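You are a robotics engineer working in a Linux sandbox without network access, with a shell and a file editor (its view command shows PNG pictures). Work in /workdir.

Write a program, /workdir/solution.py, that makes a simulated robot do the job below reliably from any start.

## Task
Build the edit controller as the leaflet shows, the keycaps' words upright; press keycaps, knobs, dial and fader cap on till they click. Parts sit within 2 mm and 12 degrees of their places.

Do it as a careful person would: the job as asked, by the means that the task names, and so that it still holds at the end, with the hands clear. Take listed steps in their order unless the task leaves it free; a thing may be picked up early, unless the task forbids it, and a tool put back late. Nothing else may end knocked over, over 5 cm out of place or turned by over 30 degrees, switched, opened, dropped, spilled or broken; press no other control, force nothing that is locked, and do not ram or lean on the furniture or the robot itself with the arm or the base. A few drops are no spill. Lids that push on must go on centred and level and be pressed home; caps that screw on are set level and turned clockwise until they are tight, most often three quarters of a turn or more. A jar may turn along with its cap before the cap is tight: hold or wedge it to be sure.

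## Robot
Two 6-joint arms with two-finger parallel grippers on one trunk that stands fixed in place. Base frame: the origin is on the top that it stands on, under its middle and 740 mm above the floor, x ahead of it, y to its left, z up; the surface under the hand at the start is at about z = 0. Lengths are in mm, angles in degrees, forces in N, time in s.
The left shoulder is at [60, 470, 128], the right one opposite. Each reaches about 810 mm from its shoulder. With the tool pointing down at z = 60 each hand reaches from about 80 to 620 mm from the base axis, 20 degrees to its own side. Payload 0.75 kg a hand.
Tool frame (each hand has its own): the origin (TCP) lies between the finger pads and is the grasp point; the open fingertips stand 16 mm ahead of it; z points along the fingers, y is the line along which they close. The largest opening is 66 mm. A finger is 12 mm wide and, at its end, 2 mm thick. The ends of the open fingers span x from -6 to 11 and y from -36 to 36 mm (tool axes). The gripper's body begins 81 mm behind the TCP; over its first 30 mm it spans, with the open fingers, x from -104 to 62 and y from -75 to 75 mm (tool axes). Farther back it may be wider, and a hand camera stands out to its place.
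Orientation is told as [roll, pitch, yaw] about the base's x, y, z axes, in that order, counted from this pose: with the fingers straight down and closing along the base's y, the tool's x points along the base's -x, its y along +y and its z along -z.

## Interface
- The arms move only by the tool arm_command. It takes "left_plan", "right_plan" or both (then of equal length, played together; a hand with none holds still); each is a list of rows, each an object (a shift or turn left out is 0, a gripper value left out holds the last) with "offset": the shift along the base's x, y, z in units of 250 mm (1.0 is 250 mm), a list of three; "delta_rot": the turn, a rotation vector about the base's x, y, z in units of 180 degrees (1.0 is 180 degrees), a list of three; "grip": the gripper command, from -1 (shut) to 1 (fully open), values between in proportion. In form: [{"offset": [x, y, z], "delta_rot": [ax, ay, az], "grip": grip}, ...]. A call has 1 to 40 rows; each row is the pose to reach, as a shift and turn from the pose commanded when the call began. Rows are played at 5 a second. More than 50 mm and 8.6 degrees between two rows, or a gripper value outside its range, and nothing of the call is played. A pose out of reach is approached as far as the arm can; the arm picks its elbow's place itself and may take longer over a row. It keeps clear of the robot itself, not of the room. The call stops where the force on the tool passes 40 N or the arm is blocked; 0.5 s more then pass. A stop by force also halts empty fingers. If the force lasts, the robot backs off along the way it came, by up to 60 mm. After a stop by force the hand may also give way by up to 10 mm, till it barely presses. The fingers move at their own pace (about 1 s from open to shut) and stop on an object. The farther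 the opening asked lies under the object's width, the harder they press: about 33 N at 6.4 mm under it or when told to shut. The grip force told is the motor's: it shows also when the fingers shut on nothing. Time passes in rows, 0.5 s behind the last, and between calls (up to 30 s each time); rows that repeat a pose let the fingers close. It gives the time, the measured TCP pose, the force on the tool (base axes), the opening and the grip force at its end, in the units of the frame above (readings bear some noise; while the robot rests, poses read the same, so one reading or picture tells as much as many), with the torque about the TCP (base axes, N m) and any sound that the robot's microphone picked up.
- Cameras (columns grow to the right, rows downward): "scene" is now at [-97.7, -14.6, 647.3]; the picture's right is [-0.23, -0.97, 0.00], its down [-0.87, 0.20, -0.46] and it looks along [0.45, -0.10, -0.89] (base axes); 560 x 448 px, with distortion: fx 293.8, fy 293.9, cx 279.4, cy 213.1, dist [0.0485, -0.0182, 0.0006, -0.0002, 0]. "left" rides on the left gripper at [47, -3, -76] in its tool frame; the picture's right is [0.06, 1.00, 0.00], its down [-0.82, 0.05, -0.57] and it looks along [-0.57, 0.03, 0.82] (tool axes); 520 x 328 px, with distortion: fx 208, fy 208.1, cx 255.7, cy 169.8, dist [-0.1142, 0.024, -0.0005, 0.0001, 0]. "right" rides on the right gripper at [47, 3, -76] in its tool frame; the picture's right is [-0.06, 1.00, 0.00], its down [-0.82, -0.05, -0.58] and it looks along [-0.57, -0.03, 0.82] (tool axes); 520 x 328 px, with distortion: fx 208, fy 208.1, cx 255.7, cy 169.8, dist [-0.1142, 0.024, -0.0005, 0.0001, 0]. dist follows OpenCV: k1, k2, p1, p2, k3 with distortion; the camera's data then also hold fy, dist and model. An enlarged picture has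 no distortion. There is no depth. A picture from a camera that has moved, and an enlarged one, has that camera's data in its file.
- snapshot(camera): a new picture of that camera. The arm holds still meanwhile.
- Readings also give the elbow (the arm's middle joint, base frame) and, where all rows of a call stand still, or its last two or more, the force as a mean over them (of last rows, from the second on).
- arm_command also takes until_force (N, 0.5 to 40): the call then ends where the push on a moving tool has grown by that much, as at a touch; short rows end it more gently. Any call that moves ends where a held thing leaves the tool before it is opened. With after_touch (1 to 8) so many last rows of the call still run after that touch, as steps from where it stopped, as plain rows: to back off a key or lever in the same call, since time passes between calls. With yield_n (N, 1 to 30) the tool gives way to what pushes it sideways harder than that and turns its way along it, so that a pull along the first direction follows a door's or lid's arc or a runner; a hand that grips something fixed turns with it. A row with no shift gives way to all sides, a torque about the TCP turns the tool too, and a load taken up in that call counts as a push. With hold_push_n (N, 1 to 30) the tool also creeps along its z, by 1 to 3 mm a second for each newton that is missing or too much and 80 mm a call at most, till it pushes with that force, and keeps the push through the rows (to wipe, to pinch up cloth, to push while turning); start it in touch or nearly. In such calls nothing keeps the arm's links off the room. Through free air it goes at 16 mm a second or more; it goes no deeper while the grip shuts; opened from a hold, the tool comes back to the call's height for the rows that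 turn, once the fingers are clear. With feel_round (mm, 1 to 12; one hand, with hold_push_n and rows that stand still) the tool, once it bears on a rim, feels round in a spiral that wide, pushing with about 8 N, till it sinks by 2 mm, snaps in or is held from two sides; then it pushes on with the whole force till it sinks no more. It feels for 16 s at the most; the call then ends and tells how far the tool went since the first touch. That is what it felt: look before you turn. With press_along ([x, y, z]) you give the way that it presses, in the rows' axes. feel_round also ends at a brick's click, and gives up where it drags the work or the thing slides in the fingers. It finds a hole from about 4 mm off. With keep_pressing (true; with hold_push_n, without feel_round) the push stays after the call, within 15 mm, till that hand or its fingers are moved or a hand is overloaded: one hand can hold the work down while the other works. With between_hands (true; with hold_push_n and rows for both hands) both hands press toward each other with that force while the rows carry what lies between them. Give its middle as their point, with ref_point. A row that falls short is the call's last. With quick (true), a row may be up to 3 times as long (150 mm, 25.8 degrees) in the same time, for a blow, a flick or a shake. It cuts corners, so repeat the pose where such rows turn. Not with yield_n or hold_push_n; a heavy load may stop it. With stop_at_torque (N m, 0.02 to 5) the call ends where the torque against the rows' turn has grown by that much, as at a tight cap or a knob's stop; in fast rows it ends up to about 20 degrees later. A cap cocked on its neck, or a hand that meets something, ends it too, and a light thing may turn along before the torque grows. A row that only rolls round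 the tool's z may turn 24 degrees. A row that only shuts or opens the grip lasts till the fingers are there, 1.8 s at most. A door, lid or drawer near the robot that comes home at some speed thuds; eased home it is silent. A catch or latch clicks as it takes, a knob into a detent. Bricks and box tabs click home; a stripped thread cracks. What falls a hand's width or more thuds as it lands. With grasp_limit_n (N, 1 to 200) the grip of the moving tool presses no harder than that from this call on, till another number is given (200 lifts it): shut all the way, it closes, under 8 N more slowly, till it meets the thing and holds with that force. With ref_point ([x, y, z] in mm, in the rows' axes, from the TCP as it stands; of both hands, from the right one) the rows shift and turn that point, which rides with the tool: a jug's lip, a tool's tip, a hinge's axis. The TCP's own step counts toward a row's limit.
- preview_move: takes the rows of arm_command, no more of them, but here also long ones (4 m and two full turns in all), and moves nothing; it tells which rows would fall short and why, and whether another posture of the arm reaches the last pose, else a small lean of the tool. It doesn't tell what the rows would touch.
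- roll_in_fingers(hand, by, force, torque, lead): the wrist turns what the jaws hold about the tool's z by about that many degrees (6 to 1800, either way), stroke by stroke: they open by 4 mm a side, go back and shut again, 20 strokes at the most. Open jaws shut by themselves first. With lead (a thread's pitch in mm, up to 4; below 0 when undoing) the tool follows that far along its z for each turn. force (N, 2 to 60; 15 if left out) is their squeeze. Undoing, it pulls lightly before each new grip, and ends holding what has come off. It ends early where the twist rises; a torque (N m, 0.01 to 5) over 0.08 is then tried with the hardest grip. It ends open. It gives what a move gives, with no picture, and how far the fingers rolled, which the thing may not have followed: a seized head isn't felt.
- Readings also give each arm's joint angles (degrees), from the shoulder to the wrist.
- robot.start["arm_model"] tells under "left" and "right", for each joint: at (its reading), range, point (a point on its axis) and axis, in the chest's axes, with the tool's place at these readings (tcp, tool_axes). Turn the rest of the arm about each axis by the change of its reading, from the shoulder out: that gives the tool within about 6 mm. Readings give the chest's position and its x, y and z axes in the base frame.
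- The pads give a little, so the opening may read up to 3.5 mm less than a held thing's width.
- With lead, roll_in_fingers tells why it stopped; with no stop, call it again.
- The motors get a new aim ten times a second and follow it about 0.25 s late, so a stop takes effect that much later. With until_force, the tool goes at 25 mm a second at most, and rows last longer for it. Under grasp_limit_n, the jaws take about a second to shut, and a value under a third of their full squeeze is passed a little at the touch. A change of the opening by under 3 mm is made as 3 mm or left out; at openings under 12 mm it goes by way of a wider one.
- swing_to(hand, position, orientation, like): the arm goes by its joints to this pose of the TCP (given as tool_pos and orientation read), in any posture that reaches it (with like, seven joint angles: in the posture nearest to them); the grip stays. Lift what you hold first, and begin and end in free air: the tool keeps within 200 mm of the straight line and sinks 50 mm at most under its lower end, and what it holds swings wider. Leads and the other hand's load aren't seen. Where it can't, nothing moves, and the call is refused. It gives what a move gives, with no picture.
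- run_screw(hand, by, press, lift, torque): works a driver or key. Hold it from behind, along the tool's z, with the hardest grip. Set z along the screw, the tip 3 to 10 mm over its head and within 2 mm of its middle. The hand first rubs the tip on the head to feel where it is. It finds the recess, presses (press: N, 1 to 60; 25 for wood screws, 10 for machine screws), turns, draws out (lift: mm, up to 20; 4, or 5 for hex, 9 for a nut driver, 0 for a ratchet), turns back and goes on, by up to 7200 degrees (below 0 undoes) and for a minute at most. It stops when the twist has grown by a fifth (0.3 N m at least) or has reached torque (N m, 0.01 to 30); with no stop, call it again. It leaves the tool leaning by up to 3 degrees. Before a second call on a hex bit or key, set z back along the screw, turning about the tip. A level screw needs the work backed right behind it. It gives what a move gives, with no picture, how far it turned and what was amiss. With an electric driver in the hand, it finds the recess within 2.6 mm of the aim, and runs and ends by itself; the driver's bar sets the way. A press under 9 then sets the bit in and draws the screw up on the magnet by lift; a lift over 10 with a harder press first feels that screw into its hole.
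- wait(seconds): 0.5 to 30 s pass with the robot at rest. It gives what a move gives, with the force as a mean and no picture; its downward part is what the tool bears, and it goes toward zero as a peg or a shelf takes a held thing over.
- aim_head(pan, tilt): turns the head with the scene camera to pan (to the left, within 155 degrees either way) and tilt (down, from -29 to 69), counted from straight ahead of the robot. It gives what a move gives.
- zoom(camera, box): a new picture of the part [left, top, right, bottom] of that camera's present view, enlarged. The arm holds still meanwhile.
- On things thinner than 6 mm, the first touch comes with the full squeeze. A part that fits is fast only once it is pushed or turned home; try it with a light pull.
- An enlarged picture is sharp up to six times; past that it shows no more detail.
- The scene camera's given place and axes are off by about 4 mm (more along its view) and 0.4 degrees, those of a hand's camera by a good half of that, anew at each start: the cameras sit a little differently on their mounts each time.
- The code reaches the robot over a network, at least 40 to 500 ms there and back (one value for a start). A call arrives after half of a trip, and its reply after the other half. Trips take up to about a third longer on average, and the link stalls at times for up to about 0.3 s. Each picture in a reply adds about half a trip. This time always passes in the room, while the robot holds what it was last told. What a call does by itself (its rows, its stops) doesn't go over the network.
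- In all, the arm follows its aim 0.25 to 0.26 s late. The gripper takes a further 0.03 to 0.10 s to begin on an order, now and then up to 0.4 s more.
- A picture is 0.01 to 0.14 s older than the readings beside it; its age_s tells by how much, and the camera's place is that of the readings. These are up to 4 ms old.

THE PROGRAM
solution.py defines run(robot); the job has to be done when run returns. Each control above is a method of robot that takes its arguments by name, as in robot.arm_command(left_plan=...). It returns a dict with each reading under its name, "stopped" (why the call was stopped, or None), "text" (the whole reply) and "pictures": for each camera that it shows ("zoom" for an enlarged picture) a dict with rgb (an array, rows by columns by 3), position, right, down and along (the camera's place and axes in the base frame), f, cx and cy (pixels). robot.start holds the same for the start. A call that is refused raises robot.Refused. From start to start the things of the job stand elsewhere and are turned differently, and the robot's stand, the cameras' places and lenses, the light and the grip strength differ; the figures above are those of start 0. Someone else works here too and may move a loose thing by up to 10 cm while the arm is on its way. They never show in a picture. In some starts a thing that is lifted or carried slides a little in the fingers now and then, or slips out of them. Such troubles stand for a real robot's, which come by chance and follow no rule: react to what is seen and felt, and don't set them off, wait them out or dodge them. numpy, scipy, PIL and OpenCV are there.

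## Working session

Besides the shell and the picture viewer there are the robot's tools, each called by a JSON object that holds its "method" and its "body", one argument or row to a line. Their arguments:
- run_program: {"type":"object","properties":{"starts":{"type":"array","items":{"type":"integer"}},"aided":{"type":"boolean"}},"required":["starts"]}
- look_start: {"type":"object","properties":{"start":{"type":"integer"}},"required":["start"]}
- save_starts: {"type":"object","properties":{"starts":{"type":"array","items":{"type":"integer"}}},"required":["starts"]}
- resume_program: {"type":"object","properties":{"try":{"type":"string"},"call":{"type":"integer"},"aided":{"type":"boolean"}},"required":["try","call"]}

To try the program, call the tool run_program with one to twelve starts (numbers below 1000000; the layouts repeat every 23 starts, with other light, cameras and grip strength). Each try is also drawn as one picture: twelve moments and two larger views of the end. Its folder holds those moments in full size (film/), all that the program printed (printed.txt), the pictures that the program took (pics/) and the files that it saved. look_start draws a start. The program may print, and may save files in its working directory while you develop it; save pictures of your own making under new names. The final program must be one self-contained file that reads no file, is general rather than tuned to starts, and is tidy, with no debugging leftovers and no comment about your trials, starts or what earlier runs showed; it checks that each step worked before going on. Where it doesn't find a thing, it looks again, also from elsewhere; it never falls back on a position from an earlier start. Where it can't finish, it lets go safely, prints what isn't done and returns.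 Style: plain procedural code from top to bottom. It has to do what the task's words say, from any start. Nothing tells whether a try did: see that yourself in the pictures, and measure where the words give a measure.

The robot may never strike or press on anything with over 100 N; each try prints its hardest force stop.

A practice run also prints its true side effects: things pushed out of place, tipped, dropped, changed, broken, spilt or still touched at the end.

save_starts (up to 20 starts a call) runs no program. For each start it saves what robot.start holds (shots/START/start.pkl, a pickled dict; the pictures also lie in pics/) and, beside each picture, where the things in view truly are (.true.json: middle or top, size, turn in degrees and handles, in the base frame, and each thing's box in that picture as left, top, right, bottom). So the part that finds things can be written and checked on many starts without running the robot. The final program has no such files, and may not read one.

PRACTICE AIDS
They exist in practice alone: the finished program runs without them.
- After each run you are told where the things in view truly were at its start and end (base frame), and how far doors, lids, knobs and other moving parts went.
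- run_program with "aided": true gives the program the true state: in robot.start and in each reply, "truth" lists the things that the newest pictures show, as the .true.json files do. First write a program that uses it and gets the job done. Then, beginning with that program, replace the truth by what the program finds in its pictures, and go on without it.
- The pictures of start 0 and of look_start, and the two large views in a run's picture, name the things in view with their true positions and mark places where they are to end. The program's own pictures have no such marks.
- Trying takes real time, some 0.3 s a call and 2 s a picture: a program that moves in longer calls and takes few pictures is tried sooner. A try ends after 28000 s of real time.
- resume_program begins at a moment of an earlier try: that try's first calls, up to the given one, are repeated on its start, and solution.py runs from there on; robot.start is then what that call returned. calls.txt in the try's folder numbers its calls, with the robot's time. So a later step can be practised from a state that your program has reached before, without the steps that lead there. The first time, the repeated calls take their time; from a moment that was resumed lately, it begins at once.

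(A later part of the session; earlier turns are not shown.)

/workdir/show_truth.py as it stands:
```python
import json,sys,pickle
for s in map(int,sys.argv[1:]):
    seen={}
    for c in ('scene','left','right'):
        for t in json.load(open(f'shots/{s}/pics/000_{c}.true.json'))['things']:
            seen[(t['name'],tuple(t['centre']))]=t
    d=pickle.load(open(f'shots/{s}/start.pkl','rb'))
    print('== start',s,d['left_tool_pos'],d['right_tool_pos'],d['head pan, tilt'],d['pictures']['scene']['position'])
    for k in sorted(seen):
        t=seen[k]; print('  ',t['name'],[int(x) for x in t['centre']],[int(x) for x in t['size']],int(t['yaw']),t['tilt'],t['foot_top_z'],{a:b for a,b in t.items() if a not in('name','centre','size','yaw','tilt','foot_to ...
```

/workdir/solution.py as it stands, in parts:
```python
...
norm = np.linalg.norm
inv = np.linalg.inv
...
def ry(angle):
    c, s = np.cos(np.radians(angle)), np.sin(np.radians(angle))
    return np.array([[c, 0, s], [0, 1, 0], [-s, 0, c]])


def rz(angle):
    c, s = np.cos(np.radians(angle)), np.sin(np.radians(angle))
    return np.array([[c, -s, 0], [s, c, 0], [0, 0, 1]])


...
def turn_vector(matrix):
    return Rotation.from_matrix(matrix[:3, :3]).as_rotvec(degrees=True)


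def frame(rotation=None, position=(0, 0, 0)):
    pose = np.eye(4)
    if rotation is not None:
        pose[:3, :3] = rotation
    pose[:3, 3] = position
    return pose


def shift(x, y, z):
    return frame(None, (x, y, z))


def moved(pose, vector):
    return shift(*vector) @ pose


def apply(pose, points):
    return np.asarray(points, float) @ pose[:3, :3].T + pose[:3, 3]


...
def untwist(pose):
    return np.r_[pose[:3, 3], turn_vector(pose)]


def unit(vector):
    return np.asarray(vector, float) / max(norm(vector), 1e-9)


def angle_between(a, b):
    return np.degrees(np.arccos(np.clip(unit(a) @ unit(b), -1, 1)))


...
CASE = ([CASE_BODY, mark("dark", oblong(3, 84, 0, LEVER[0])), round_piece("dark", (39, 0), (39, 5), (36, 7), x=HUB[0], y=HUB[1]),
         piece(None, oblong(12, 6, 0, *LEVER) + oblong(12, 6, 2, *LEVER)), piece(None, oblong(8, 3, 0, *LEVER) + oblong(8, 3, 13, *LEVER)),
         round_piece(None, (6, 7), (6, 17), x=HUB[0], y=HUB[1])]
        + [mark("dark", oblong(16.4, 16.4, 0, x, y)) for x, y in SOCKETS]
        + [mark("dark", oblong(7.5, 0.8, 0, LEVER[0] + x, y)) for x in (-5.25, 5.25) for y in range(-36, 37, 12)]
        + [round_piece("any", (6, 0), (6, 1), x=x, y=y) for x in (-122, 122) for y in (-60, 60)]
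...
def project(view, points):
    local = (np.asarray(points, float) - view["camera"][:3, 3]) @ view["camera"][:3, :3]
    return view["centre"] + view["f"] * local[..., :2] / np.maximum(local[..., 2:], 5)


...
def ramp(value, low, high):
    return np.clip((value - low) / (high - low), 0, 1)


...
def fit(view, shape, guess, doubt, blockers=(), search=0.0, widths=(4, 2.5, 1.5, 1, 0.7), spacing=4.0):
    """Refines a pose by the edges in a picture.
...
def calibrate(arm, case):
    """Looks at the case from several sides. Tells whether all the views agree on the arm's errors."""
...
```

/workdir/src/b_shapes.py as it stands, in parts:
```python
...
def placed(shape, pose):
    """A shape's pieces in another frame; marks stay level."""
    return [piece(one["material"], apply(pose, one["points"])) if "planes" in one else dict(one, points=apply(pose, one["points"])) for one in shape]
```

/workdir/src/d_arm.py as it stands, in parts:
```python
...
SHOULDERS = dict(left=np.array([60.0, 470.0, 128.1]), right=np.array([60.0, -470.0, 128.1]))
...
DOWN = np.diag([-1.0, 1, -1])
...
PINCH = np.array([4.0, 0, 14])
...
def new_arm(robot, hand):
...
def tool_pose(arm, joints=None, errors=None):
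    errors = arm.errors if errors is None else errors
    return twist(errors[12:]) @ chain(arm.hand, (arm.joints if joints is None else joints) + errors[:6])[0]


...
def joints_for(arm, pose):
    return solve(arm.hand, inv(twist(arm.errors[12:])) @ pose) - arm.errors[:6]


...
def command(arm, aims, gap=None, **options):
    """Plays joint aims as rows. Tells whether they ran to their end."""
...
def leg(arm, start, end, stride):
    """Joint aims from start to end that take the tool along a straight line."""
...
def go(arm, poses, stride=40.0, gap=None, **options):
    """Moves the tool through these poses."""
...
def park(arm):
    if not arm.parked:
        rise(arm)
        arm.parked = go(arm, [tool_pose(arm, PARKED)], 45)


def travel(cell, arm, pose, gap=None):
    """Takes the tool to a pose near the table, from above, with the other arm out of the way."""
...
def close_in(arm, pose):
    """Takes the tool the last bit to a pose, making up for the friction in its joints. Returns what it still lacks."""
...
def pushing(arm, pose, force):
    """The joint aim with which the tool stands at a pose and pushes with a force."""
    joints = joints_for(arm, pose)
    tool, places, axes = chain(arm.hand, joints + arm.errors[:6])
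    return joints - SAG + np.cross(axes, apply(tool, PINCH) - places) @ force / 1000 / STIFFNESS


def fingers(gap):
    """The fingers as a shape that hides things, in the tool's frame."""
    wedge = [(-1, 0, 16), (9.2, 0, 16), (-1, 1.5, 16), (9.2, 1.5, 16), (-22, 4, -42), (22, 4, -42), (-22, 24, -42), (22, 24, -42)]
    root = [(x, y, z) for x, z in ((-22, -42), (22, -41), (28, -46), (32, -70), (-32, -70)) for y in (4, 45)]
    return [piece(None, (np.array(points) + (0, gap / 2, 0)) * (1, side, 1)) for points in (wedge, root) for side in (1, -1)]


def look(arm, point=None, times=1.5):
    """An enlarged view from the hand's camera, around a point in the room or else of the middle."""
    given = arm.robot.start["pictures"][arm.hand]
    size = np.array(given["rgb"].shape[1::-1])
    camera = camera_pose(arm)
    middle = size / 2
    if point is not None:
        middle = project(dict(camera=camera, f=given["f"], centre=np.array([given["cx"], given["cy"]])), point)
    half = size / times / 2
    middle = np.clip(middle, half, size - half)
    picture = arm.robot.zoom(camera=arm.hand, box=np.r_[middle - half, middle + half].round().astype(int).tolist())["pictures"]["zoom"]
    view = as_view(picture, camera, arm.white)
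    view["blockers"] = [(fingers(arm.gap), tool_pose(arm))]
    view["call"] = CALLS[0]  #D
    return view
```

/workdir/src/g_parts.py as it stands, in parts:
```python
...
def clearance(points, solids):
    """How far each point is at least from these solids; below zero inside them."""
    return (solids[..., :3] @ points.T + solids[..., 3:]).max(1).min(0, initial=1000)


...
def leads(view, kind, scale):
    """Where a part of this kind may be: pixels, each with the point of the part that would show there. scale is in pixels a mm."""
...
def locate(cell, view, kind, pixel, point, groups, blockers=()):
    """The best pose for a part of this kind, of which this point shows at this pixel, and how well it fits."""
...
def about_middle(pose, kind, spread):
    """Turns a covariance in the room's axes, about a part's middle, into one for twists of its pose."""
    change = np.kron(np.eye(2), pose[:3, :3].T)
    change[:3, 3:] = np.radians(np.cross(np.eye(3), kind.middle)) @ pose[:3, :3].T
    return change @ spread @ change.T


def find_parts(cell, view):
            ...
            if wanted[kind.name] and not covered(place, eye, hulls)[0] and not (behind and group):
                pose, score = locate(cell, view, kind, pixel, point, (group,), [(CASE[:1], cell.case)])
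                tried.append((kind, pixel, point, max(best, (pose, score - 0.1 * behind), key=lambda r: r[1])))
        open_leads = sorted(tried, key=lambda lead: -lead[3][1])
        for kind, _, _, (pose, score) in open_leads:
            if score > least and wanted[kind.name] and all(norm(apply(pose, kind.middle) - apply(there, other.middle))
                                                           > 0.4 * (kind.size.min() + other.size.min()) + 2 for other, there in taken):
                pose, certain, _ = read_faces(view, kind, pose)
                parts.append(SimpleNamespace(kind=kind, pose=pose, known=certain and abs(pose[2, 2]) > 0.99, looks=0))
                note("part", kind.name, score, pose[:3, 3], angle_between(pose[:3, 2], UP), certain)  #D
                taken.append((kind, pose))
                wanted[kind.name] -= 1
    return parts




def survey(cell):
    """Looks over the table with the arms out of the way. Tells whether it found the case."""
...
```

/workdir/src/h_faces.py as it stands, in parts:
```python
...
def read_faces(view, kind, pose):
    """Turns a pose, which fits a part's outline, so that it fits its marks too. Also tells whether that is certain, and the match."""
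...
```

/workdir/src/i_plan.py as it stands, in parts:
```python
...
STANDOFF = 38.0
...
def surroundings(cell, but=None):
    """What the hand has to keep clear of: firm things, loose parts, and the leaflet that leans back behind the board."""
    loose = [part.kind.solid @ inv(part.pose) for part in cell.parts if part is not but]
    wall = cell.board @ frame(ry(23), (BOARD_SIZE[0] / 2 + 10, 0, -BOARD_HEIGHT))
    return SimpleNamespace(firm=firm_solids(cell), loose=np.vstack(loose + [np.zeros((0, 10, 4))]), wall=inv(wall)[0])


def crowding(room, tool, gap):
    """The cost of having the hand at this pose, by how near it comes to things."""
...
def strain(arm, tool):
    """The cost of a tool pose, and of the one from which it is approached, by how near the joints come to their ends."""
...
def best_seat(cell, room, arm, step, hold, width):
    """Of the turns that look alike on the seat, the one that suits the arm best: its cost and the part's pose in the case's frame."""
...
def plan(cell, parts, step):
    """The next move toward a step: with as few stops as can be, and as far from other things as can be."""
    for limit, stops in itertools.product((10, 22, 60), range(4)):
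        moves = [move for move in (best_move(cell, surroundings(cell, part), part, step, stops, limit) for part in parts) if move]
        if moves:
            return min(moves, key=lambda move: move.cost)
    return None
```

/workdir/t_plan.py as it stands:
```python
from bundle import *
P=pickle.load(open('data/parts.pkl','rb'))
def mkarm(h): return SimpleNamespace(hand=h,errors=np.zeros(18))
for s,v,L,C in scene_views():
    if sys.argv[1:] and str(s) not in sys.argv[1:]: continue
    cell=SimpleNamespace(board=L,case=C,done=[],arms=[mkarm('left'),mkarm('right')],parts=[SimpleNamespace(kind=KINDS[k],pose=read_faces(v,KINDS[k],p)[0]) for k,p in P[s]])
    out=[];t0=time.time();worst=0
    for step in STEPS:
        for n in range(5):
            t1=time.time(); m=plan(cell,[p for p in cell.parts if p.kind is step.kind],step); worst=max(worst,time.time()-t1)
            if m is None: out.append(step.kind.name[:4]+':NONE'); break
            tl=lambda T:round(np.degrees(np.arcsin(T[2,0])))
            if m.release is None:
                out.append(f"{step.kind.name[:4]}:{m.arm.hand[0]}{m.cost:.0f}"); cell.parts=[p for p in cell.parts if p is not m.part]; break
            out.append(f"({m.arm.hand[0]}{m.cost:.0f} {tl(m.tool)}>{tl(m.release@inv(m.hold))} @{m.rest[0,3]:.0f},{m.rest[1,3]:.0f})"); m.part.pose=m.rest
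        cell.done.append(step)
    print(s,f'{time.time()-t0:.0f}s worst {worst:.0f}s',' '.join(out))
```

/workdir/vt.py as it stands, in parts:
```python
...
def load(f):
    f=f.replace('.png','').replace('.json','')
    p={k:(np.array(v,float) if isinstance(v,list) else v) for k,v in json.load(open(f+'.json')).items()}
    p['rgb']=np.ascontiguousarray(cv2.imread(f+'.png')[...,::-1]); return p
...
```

```bash
cd /workdir && cat > src/j_act.py <<'E'


# ---------------------------------------------------------------- looking at a part from the hand

def recognise(cell, arm, part, times):
    """Looks for a part where it is expected, or near there, and notes its pose. Tells whether it is known for sure."""
    kind, centre = part.kind, apply(part.pose, part.kind.middle)
    view = look(arm, centre, times)
    blockers = view["blockers"] + [(CASE[:1], cell.case)]
    scale = view["f"] / norm(centre - view["camera"][:3, 3])
    tilt = 0.5 if abs(part.pose[2, 2]) > 0.99 else 3
    spread = about_middle(part.pose, kind, np.diag(np.square([5, 5, 1.5, tilt, tilt, 6])))
    pose, score, _ = max((fit(view, kind.shape, part.pose, spread, blockers, search, np.array([1.5, 1, 0.6, 0.4, 0.35]) * scale, 1.2 * scale)
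                          for search in (3, 9)), key=lambda r: r[1])
    note("see", kind.name, score, untwist(inv(part.pose) @ pose), view=view, guess=part.pose, pose=pose)  #D
    if score < SURE[kind.name] or not part.known:
        near = [lead for lead in leads(view, kind, scale) if norm(lead[0] - project(view, centre)) < 22 * scale][:2]
        found = max([locate(cell, view, kind, pixel, point, (0, 1, 2), blockers) for pixel, point in near], key=lambda r: r[1], default=(None, 0))
        note("locate", len(near), found[1], None if found[0] is None else untwist(inv(part.pose) @ found[0]))  #D
        if found[1] > score:
            pose, score = found
    if score < 0.6:
        return False
    read, certain, _ = read_faces(view, kind, pose)
    certain = certain or (part.known and norm(turn_vector(inv(part.pose) @ pose)) < 20)
    part.pose = read if read_faces(view, kind, pose)[1] else pose
    return certain


SURE = {kind.name: 0.7 for kind in KINDS}


def inspect(cell, part):
    """Looks at a part from the side, so as to see how it lies and where its top is. Each further look is from elsewhere."""
    centre, room, options = apply(part.pose, part.kind.middle), surroundings(cell), []
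    for arm, yaw, tilt in itertools.product(cell.arms, range(0, 360, 30), (-15, 5)):
        axes = rz(yaw) @ DOWN @ ry(tilt)
        tool = frame(axes, centre - axes @ (-35, 0, 78))
        eye = apply(tool, arm.mount[:3, 3])
        hidden = clearance(centre + np.outer(np.arange(12, 80, 6), unit(eye - centre)), np.vstack([room.firm, surroundings(cell, part).loose])).min()
        cost = strain(arm, tool) + crowding(room, tool, 66) + 8 * ramp(hidden, 8, 0) + 10 * ramp(abs(unit(eye - centre) @ part.pose[:3, 2]), 0.75, 0.3)
        options.append((cost + sum(6 * ramp(angle_between(eye - centre, other - centre), 70, 20) for other in part.looks), arm, tool, eye))
    cost, arm, tool, eye = min(options, key=lambda option: option[0])
    note("inspect", part.kind.name, arm.hand, cost)  #D
    part.looks.append(eye)
    if cost == np.inf or not travel(cell, arm, tool, 66):
        return False
    before = part.pose
    part.known = recognise(cell, arm, part, 2.5) or (part.pose is not before and len(part.looks) >= 3)
    return part.pose is not before or len(part.looks) < 2


# ---------------------------------------------------------------- taking and setting down

def holding(arm):
    return arm.held is not None and abs(arm.gap + 1.2 - arm.width) < 3


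def let_go(arm):
    """Opens the fingers a little and draws them back along their length."""
    command(arm, [arm.aim] * 3, min(max(arm.gap, arm.width) + 8, 66))
    arm.held = None
    here = tool_pose(arm)
    go(arm, [here @ shift(0, 0, -14), moved(here @ shift(0, 0, -STANDOFF), (0, 0, 3))], 12)


def pick(cell, move):
    """Takes a part and lifts it. Returns True if it is held, None if it lies otherwise than was thought, False if it is lost."""
    arm, part = move.arm, move.part
    if not travel(cell, arm, move.tool @ shift(0, 0, -STANDOFF), move.gap):
        return False
    before = part.pose
    part.known = recognise(cell, arm, part, 2.5 if part.kind.size[0] < 40 else 2)
    if not part.known or norm(apply(part.pose, part.kind.grip) - apply(before, part.kind.grip)) > 7 or norm(turn_vector(inv(before) @ part.pose)) > 12:
        return None
    tool = part.pose @ inv(move.hold)
    miss = close_in(arm, tool)
    note("closed in", tool[:3, :3].T @ miss, arm.force)  #D
    arm.width = move.width
    if norm(miss) < 5:
        hold = inv(tool_pose(arm)) @ part.pose
        command(arm, [arm.aim] * 2, 0)
        arm.held, arm.hold = part, frame(move.hold[:3, :3], (move.hold[:3, 3] + (apply(hold, part.kind.grip) - PINCH) * (1, 0, 1)))
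    note("shut", arm.gap, move.width)  #D
    if not holding(arm):
        let_go(arm)
        return False
    cell.parts = [other for other in cell.parts if other is not part]
    return go(arm, [moved(tool_pose(arm), (0, 0, 25))], 10) and holding(arm)


def set_down(cell, arm, release, rest):
    """Leaves the held part at a free spot and looks at how it has come to lie."""
    part, tool = arm.held, release @ inv(arm.hold)
    if not travel(cell, arm, moved(tool, (0, 0, 25))) or not holding(arm):
        return False
    go(arm, [moved(tool, (0, 0, 8)), moved(tool, (0, 0, -1))], 5)
    for _ in range(2):
        lack = tool_pose(arm)[2, 3] - tool[2, 3]
        if lack > 0.5 and not arm.adrift:
            command(arm, leg(arm, arm.aim, arm.aim + joints_for(arm, moved(tool, (0, 0, -1 - lack))) - joints_for(arm, tool), 3))
    note("set down", tool_pose(arm)[:3, 3] - tool[:3, 3], arm.force)  #D
    part.pose, part.looks = moved(rest, (tool_pose(arm) - tool)[:3, 3] * (1, 1, 0)), []
    let_go(arm)
    cell.parts.append(part)
    part.known = recognise(cell, arm, part, 2.2)
    return True


# ---------------------------------------------------------------- putting a part on the case

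def measure_hold(arm):
    """Looks at how the part sits in the fingers."""
    kind, tool = arm.held.kind, tool_pose(arm)
    view = look(arm, apply(tool @ arm.hold, kind.middle), min(3.5, 115 / kind.size[0]))
    view["camera"], blockers = inv(tool) @ view["camera"], [(fingers(arm.gap), np.eye(4))]
    sight = apply(arm.hold, kind.middle) - view["camera"][:3, 3]
    scale, results = view["f"] / norm(sight), []
    for deeper, tilt in itertools.product((-3, 0, 3), (-5, 0, 5)):
        guess = moved(shift(*PINCH) @ frame(ry(tilt)) @ shift(*-PINCH) @ arm.hold, deeper * unit(sight))
        spread = about_middle(guess, kind, np.diag(np.square([2, 1, 2, 0.6, 3, 0.6])))
        pose, score, _ = fit(view, kind.shape, guess, spread, blockers, 4, np.array([0.7, 0.45, 0.3, 0.2, 0.2]) * scale, 0.9 * scale)
        change = untwist(shift(*-PINCH) @ pose @ inv(arm.hold) @ shift(*PINCH))
        results.append((score - 0.01 * norm(change / (1, 1, 1, 2, 2, 2)), pose))
    score, pose = max(results, key=lambda r: r[0])
    note("hold", kind.name, score, untwist(shift(*-PINCH) @ pose @ inv(arm.hold) @ shift(*PINCH)), view=view, guess=arm.hold, pose=pose, gap=arm.gap)  #D
    if score > 0.45:
        arm.hold = pose
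    return score > 0.45


def measure_case(cell, arm, hiding):
    """The case's pose as this hand's camera sees it, or None; hiding is the part that is in the way, with its pose."""
    view = look(arm, None, 1.25)
    shape = CASE + [one for step in cell.done for one in placed(step.kind.shape, step.seat)]
    for search in (5, 22):
        case, score, spread = fit(view, shape, cell.case, [4, 4, 2, 0.6, 0.6, 1.5], view["blockers"] + [hiding], search, (4, 2.5, 1.5, 1, 0.8, 0.8), 3.5)
        note("case", score, untwist(inv(cell.case) @ case), view=view, guess=cell.case, pose=case, hiding=hiding[1], tool=tool_pose(arm), gap=arm.gap)  #D
        if score > 0.6:
            return case
    return None


def set_on(arm, tool, depth, offset):
    """Lowers the held part onto its place and pushes lightly. The joints always come in from the same side, so a miss repeats."""
    up = -tool[:3, 2]

    def aim(height, force=0.0, back=0.0):
        side = np.array([1, 0, 0, 1, 0, 1.5])
        return pushing(arm, moved(tool, offset + height * up), -force * up) + side * (0.2 - back)

    rows = leg(arm, arm.aim, aim(depth + 22, 0, 1), 15) + [aim(depth + 22, 0, 0.5), aim(depth + 20, 0, 0.2)]
    rows += [aim(depth + height) for height in (17, 14, 11, 8, 6, 4, 2, 0)]
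    return command(arm, rows + [aim(depth - sunk, force) for sunk, force in ((2, 0), (4, 0.5), (5.5, 1.5), (5.5, 3), (5.5, 4.5))])


def mount(cell, arm, step):
    """Puts the held part on its seat and presses it home."""
    kind = step.kind
    target = best_seat(cell, surroundings(cell), arm, step, arm.hold, arm.width)[1]
    case, offset = cell.case, np.zeros(3)
    for attempt in range(6):
        if not travel(cell, arm, case @ target @ shift(0, 0, step.depth + 16) @ inv(arm.hold)) or not holding(arm) or not measure_hold(arm):
            return False
        case = measure_case(cell, arm, (kind.shape, tool_pose(arm) @ arm.hold))
        if case is None:
            return False
        tool = case @ target @ inv(arm.hold)
        set_on(arm, tool, step.depth, offset)
        miss = untwist(inv(case @ target) @ tool_pose(arm) @ arm.hold)
        note("set on", kind.name, attempt, miss, arm.force, heard(arm))  #D
        if miss[2] < step.depth - 2.5:
            break
        offset -= (case @ target)[:3, :2] @ miss[:2] * (0.6 if attempt else 1)
    up = case[:3, 2]
    for force in (8, 12, 16, 20, 25, 30, 35):
        command(arm, [pushing(arm, moved(tool, offset), -share * force * up) for share in (0.85, 1, 1)])
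        note("press", force, untwist(inv(case @ target) @ tool_pose(arm) @ arm.hold), arm.force, heard(arm))  #D
        if "click" in arm.reply["text"] or kind is SWITCHES or kind is SHUTTLE_RING:
            break
    command(arm, [pushing(arm, moved(tool, offset), -force * up) for force in (8, 2)])
    measure_hold(arm)  #D
    seen = measure_case(cell, arm, (kind.shape, tool_pose(arm) @ arm.hold))  #D
    note("seated", None if seen is None else untwist(inv(seen @ target) @ tool_pose(arm) @ arm.hold))  #D
    let_go(arm)
    seen = measure_case(cell, arm, (kind.shape, case @ target))
    if seen is not None:
        view = look(arm, apply(seen @ target, kind.middle), 2.5 if kind.size[0] < 40 else 2)
        pose, score, _ = max((fit(view, kind.shape, seen @ target @ shift(0, 0, dz), [0.4, 0.4, 3, 1, 1, 3], view["blockers"], 0, (5, 3, 2, 1.5, 1.3))
                              for dz in (-3, 0, 3, 7)), key=lambda r: r[1])
        note("after", kind.name, score, untwist(inv(seen @ target) @ pose), view=view, guess=seen @ target, pose=pose)  #D
    cell.done.append(step)
    return True
E
cat > src/k_run.py <<'E'


# ---------------------------------------------------------------- the job

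def work_on(cell, step):
    """Does the next thing that a step needs. Tells whether the parts are still where they are thought to be."""
    parts = [part for part in cell.parts if part.kind is step.kind]
    known = [part for part in parts if part.known]
    move = plan(cell, known, step) if known else None
    if move is None:
        return len(known) < len(parts) and inspect(cell, next(part for part in parts if not part.known))
    note("MOVE", step.kind.name, move.arm.hand, move.cost, move.tool[:3, 3], np.degrees(np.arcsin(move.tool[2, 0])), move.gap, None if move.release is None else move.rest[:3, 3])  #D
    taken = pick(cell, move)
    if not taken:
        return taken is None
    return mount(cell, move.arm, step) if move.release is None else set_down(cell, move.arm, move.release, move.rest)


def run(robot):
    robot = watched(robot)  #D
    cell = SimpleNamespace(robot=robot, arms=[new_arm(robot, hand) for hand in SHOULDERS], board=None, case=None, parts=[], done=[])
    robot.aim_head(pan=-3, tilt=62)
    if survey(cell) and all([calibrate(cell, arm) for arm in cell.arms]):
        for step in STEPS:
            for attempt in range(8):
                if not work_on(cell, step):
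                    for arm in cell.arms:
                        if holding(arm):
                            move = arm.held
                            let_go(arm)
                    survey(cell)
                if any(step is other for other in cell.done):
                    break
    for arm in cell.arms:
        park(arm)
    note("END", len(cell.done))  #D
E
cat > debug.py <<'E'
import pickle,time
np.set_printoptions(precision=1,suppress=True,linewidth=200)
CALLS=[0]; CLOCK=[0.0]; LOG=[]; OUT=open('log.txt','w')
def note(tag,*a,**k):
    f=lambda x:f'{x:.2f}' if isinstance(x,(float,np.floating)) else str(x).replace('  ',' ').replace('[ ','[')
    line=f'{CALLS[0]} {CLOCK[0]:.0f}s {tag} '+' '.join(map(f,a))
    OUT.write(line+'\n'); OUT.flush()
    if tag in('END','FAIL'): print(line)
    if 'view' in k: k['view']={x:y for x,y in k['view'].items() if x not in('rgb','blockers')}
    if k: LOG.append(dict(k,tag=tag,args=a,call=CALLS[0])); pickle.dump(LOG,open('log.pkl','wb'))
def heard(arm):
    return [l for l in arm.reply['text'].split('\n') if not l.startswith(('left_','right_','chest','head','time','stops so'))] or ''
class watched:
    def __init__(s,r): s.r=r; s.start=r.start
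    def __getattr__(s,n):
        def call(**k):
            CALLS[0]+=1; rep=getattr(s.r,n)(**k); CLOCK[0]=rep.get('time',CLOCK[0]) or CLOCK[0]
            x=[l for l in rep['text'].split('\n') if 'sound' in l or 'heard' in l]
            if x: note('SOUND',x,[a for a in rep if 'ound' in a or 'heard' in a])
            return rep
        return call
E
cat > build.py <<'E'
import glob,sys,re
s=''.join(open(f).read() for f in sorted(glob.glob('/workdir/src/*.py')))
if '--final' in sys.argv: s=''.join(l for l in s.splitlines(True) if not l.rstrip().endswith('#D'))
else:
    for f in ['/workdir/debug.py']+sys.argv[1:]: s+='\n\n'+open(f).read()
s=s.rstrip()+'\n'
compile(s,'solution.py','exec'); open('/workdir/solution.py','w').write(s); print(s.count('\n'),'lines')
E
sed -i 's/known=certain and abs(pose\[2, 2\]) > 0.99, looks=0/known=certain and abs(pose[2, 2]) > 0.99, looks=[]/' src/g_parts.py
sed -i 's/    view\["call"\] = CALLS\[0\]  #D/    view["call"], view["white"] = CALLS[0], arm.white  #D/' src/d_arm.py
python3 build.py && python3 -m pyflakes solution.py 2>&1 | head; python3 show_truth.py 8 | grep switch; python3 - <<'E'
from dev import *
P=pickle.load(open('data/parts.pkl','rb'))
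for k,p in P[8]:
    if k==0: print(p[:3,3],p[2,2])
E
```

```text
1374 lines
python3.13: No module named pyflakes
   key switch [206, 100, 28] [18, 18, 26] 32 0 [15.0, 41.0] 
   key switch [211, 194, 28] [18, 18, 26] -138 0 [15.0, 41.0] 
   key switch [280, 265, 28] [18, 18, 26] 175 0 [15.0, 41.0] 
   key switch [282, 199, 28] [18, 18, 26] 133 0 [15.0, 41.0] 
   key switch [313, 138, 28] [18, 18, 26] 4 0 [15.0, 41.0] 
   key switch [343, -130, 28] [18, 18, 26] -176 0 [15.0, 41.0] 
[287.57 264.01  14.9 ] 0.9999951604422126
[218.39 192.73  14.95] 0.9999975850929566
[321.34 137.    14.86] 0.9999955632898069
[213.82  98.49  14.84] 0.999999918514352
[289.97 197.88  14.89] 0.9999912813957454
[55.17  4.76  0.  ] 0.9999999999265567
```

{"method": "run_program", "body": {
  "starts": [1,13,16,12]
}}

```text
start 1: the program ran to its end; ended at 1069 s after 712 calls; force stops 3, the hardest at 43 N; side effects: none; picture: runs/014_start1/film.png
truly, at the start (base frame, mm): controller case middle [275.0, -50.0, 37.0], turned -90.0 degrees; key switch middle [219.0, 115.0, 28.0], turned 30.0 degrees; key switch middle [216.0, 168.0, 28.0], turned 133.0 degrees; key switch middle [236.0, 251.0, 28.0], turned -57.0 degrees; key switch middle [264.0, 116.0, 28.0], turned -30.0 degrees; key switch middle [295.0, 185.0, 28.0], turned 9.0 degrees; key switch middle [302.0, 261.0, 28.0], turned -3.0 degrees; shuttle ring middle [350.0, -250.0, 21.0], turned -90.0 degrees; keycap middle [273.0, -295.0, 22.0], turned -99.0 degrees; keycap middle [171.0, -210.0, 12.0], turned -5.0 degrees; keycap middle [273.0, -355.0, 22.0], turned -85.0 degrees; keycap middle [215.0, -355.0, 22.0], turned -104.0 degrees; keycap middle [273.0, -251.0, 22.0], turned -176.0 degrees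; keycap middle [194.0, -294.0, 22.0], turned -9.0 degrees; jog dial middle [342.0, -340.0, 25.0], turned -90.0 degrees; encoder knob middle [313.0, 126.0, 24.0], turned 133.0 degrees
truly, at the end (base frame, mm): controller case middle [272.0, -52.0, 37.0], turned -92.0 degrees; key switch middle [248.0, 48.0, 47.0], turned -92.0 degrees; key switch middle [247.0, -23.0, 47.0], turned -3.0 degrees; key switch middle [247.0, 12.0, 47.0], turned -92.0 degrees; shuttle ring middle [339.0, -252.0, 21.0], turned -96.0 degrees; keycap middle [300.0, 47.0, 61.0], turned -91.0 degrees; keycap middle [299.0, 11.0, 61.0], turned -92.0 degrees; keycap middle [298.0, -25.0, 61.0], turned -91.0 degrees; keycap middle [248.0, 48.0, 61.0], turned -92.0 degrees; keycap middle [247.0, 12.0, 61.0], turned -92.0 degrees; keycap middle [246.0, -23.0, 62.0], turned -92.0 degrees; jog dial middle [248.0, -137.0, 58.0], turned -64.0 degrees; encoder knob middle [313.0, -161.0, 53.0], turned 81.0 degrees; encoder knob middle [314.0, -117.0, 53.0], turned 121.0 degrees; fader cap middle [279.0, -70.0, 52.0], turned -92.0 degrees; edit controller leaflet middle [521.0, -397.0, 133.0], turned -90.0 degrees
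712 1069s END 16

start 13: the program crashed; ended at 325 s after 200 calls; force stops 1, the hardest at 40 N; side effects: ec key0 is still touched; picture: runs/014_start13/film.png
truly, at the start (base frame, mm): controller case middle [275.0, -50.0, 37.0], turned -90.0 degrees; key switch middle [338.0, 270.0, 28.0], turned 9.0 degrees; key switch middle [218.0, 242.0, 28.0], turned 6.0 degrees; key switch middle [275.0, 194.0, 28.0], turned 146.0 degrees; key switch middle [163.0, 108.0, 9.0], turned 41.0 degrees; key switch middle [300.0, 119.0, 28.0], turned 164.0 degrees; key switch middle [273.0, 255.0, 28.0], turned -80.0 degrees; shuttle ring middle [350.0, -250.0, 21.0], turned -90.0 degrees; keycap middle [273.0, -295.0, 22.0], turned -99.0 degrees; keycap middle [230.0, -272.0, 22.0], turned 83.0 degrees; keycap middle [194.0, -221.0, 22.0], turned -70.0 degrees; keycap middle [231.0, -369.0, 22.0], turned -28.0 degrees; keycap middle [344.0, -314.0, 22.0], turned 159.0 degrees; keycap middle [228.0, -318.0, 22.0], turned 174.0 degrees; jog dial middle [344.0, -368.0, 25.0], turned 10.0 degrees; encoder knob middle [335.0, 135.0, 24.0], turned -90.0 degrees
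truly, at the end (base frame, mm): controller case middle [275.0, -50.0, 37.0], turned -90.0 degrees; key switch middle [249.0, 50.0, 47.0], turned 0.0 degrees; key switch middle [301.0, 50.0, 47.0], turned 0.0 degrees; key switch middle [249.0, 14.0, 47.0], turned -180.0 degrees; key switch middle [249.0, -22.0, 47.0], turned 90.0 degrees; key switch middle [301.0, 14.0, 47.0], turned 90.0 degrees; key switch middle [301.0, -22.0, 47.0], turned 0.0 degrees; shuttle ring middle [350.0, -250.0, 21.0], turned -90.0 degrees; keycap middle [301.0, 50.0, 61.0], turned -90.0 degrees; keycap middle [230.0, -272.0, 22.0], turned 84.0 degrees; keycap middle [194.0, -221.0, 22.0], turned -70.0 degrees; keycap middle [231.0, -369.0, 22.0], turned -28.0 degrees; keycap middle [344.0, -314.0, 22.0], turned 159.0 degrees; keycap middle [228.0, -318.0, 22.0], turned 174.0 degrees; encoder knob middle [335.0, 135.0, 24.0], turned -90.0 degrees; encoder knob middle [335.0, 195.0, 24.0], turned -90.0 degrees
Traceback (most recent call last):
  File "solution.py", line 1341, in run
    if not work_on(cell, step):
           ~~~~~~~^^^^^^^^^^^^
  File "solution.py", line 1331, in work_on
    return mount(cell, move.arm, step) if move.release is None else set_down(cell, move.arm, move.release, move.rest)
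           ~~~~~^^^^^^^^^^^^^^^^^^^^^^
  File "solution.py", line 1299, in mount
    command(arm, [pushing(arm, moved(tool, offset), -share * force * up) for share in (0.85, 1, 1)])
    ~~~~~~~^^^^^^^^^^^^^^^^^^^^^^^^^^^^^^^^^^^^^^^^^^^^^^^^^^^^^^^^^^^^^^^^^^^^^^^^^^^^^^^^^^^^^^^^^
  File "solution.py", line 488, in command
    take_readings(arm, arm.robot.arm_command(**{arm.hand + "_plan": rows}, **options))
                       ~~~~~~~~~~~~~~~~~~~~~^^^^^^^^^^^^^^^^^^^^^^^^^^^^^^^^^^^^^^^^^
  File "solution.py", line 1370, in call
    CALLS[0]+=1; rep=getattr(s.r,n)(**k); CLOCK[0]=rep.get('time',CLOCK[0]) or CLOCK[0]
                     ~~~~~~~~~~~~~~^^^^^
Refused: row 1 steps farther than a row can; nothing moved

start 16: the program ran to its end; ended at 804 s after 672 calls; force stops 3, the hardest at 43 N; side effects: none; picture: runs/014_start16/film.png
truly, at the start (base frame, mm): controller case middle [275.0, -50.0, 37.0], turned -90.0 degrees; key switch middle [249.0, 250.0, 28.0], turned -73.0 degrees; key switch middle [237.0, 194.0, 28.0], turned -55.0 degrees; key switch middle [194.0, 249.0, 28.0], turned 138.0 degrees; key switch middle [271.0, 110.0, 28.0], turned -130.0 degrees; key switch middle [286.0, 253.0, 28.0], turned -101.0 degrees; key switch middle [323.0, 106.0, 28.0], turned 157.0 degrees; shuttle ring middle [350.0, -250.0, 21.0], turned -90.0 degrees; keycap middle [273.0, -295.0, 22.0], turned -99.0 degrees; keycap middle [191.0, -259.0, 22.0], turned 30.0 degrees; keycap middle [279.0, -338.0, 22.0], turned 50.0 degrees; keycap middle [215.0, -355.0, 22.0], turned -104.0 degrees; keycap middle [273.0, -235.0, 22.0], turned -82.0 degrees; keycap middle [194.0, -307.0, 22.0], turned 21.0 degrees; jog dial middle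 [331.0, -358.0, 25.0], turned 100.0 degrees; encoder knob middle [169.0, 176.0, 10.0], turned 90.0 degrees
truly, at the end (base frame, mm): controller case middle [272.0, -53.0, 37.0], turned -91.0 degrees; key switch middle [248.0, 48.0, 47.0], turned -91.0 degrees; key switch middle [300.0, 47.0, 47.0], turned -91.0 degrees; key switch middle [299.0, 11.0, 47.0], turned 89.0 degrees; key switch middle [247.0, -25.0, 47.0], turned -91.0 degrees; key switch middle [299.0, -25.0, 47.0], turned 179.0 degrees; key switch middle [247.0, 11.0, 47.0], turned 179.0 degrees; shuttle ring middle [348.0, -253.0, 21.0], turned -97.0 degrees; keycap middle [300.0, 47.0, 61.0], turned -91.0 degrees; keycap middle [299.0, 11.0, 61.0], turned -91.0 degrees; keycap middle [299.0, -25.0, 61.0], turned -91.0 degrees; keycap middle [248.0, 48.0, 61.0], turned -91.0 degrees; keycap middle [247.0, 11.0, 61.0], turned -91.0 degrees; keycap middle [247.0, -25.0, 61.0], turned -91.0 degrees; jog dial middle [249.0, -137.0, 58.0], turned 124.0 degrees; encoder knob middle [314.0, -162.0, 54.0], turned -153.0 degrees
672 804s END 16

start 12: the program crashed; ended at 1131 s after 572 calls; force stops 1, the hardest at 42 N; side effects: ec key1 is still touched; picture: runs/014_start12/film.png
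truly, at the start (base frame, mm): controller case middle [275.0, -50.0, 37.0], turned -90.0 degrees; key switch middle [155.0, 174.0, 9.0], turned 179.0 degrees; key switch middle [215.0, 195.0, 28.0], turned -102.0 degrees; key switch middle [226.0, 268.0, 28.0], turned -70.0 degrees; key switch middle [226.0, 156.0, 28.0], turned -117.0 degrees; key switch middle [293.0, 184.0, 28.0], turned 74.0 degrees; key switch middle [158.0, -46.0, 9.0], turned -102.0 degrees; shuttle ring middle [334.0, -260.0, 21.0], turned 179.0 degrees; keycap middle [294.0, -319.0, 22.0], turned 28.0 degrees; keycap middle [226.0, -215.0, 22.0], turned 7.0 degrees; keycap middle [293.0, -367.0, 22.0], turned -58.0 degrees; keycap middle [194.0, -338.0, 22.0], turned -165.0 degrees; keycap middle [273.0, -235.0, 22.0], turned -82.0 degrees; keycap middle [215.0, -295.0, 22.0], turned -94.0 degrees; jog dial middle [342.0, -340.0, 25.0], turned -90.0 degrees; encoder knob middle [270.0, 143.0, 24.0], turned -118.0 degrees
truly, at the end (base frame, mm): controller case middle [275.0, -50.0, 37.0], turned -90.0 degrees; key switch middle [155.0, 174.0, 9.0], turned 179.0 degrees; key switch middle [249.0, 50.0, 47.0], turned -90.0 degrees; key switch middle [301.0, 14.0, 47.0], turned -90.0 degrees; key switch middle [301.0, -22.0, 47.0], turned 180.0 degrees; key switch middle [301.0, 50.0, 47.0], turned 0.0 degrees; key switch middle [158.0, -46.0, 9.0], turned -102.0 degrees; shuttle ring middle [334.0, -260.0, 21.0], turned 179.0 degrees; keycap middle [134.0, 23.0, 7.0], turned -10.0 degrees; keycap middle [301.0, 14.0, 61.0], turned -90.0 degrees; keycap middle [293.0, -367.0, 22.0], turned -58.0 degrees; keycap middle [194.0, -338.0, 22.0], turned -165.0 degrees; keycap middle [273.0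, -235.0, 22.0], turned -82.0 degrees; keycap middle [215.0, -295.0, 22.0], turned -94.0 degrees; jog dial middle [342.0, -340.0, 25.0], turned -90.0 degrees; encoder knob middle [270.0, 143.0, 24.0], turned -118.0 degrees
Traceback (most recent call last):
  File "solution.py", line 1341, in run
    if not work_on(cell, step):
           ~~~~~~~^^^^^^^^^^^^
  File "solution.py", line 1331, in work_on
    return mount(cell, move.arm, step) if move.release is None else set_down(cell, move.arm, move.release, move.rest)
           ~~~~~^^^^^^^^^^^^^^^^^^^^^^
  File "solution.py", line 1299, in mount
    command(arm, [pushing(arm, moved(tool, offset), -share * force * up) for share in (0.85, 1, 1)])
    ~~~~~~~^^^^^^^^^^^^^^^^^^^^^^^^^^^^^^^^^^^^^^^^^^^^^^^^^^^^^^^^^^^^^^^^^^^^^^^^^^^^^^^^^^^^^^^^^
  File "solution.py", line 488, in command
    take_readings(arm, arm.robot.arm_command(**{arm.hand + "_plan": rows}, **options))
                       ~~~~~~~~~~~~~~~~~~~~~^^^^^^^^^^^^^^^^^^^^^^^^^^^^^^^^^^^^^^^^^
  File "solution.py", line 1370, in call
    CALLS[0]+=1; rep=getattr(s.r,n)(**k); CLOCK[0]=rep.get('time',CLOCK[0]) or CLOCK[0]
                     ~~~~~~~~~~~~~~^^^^^
Refused: row 1 steps farther than a row can; nothing moved
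```

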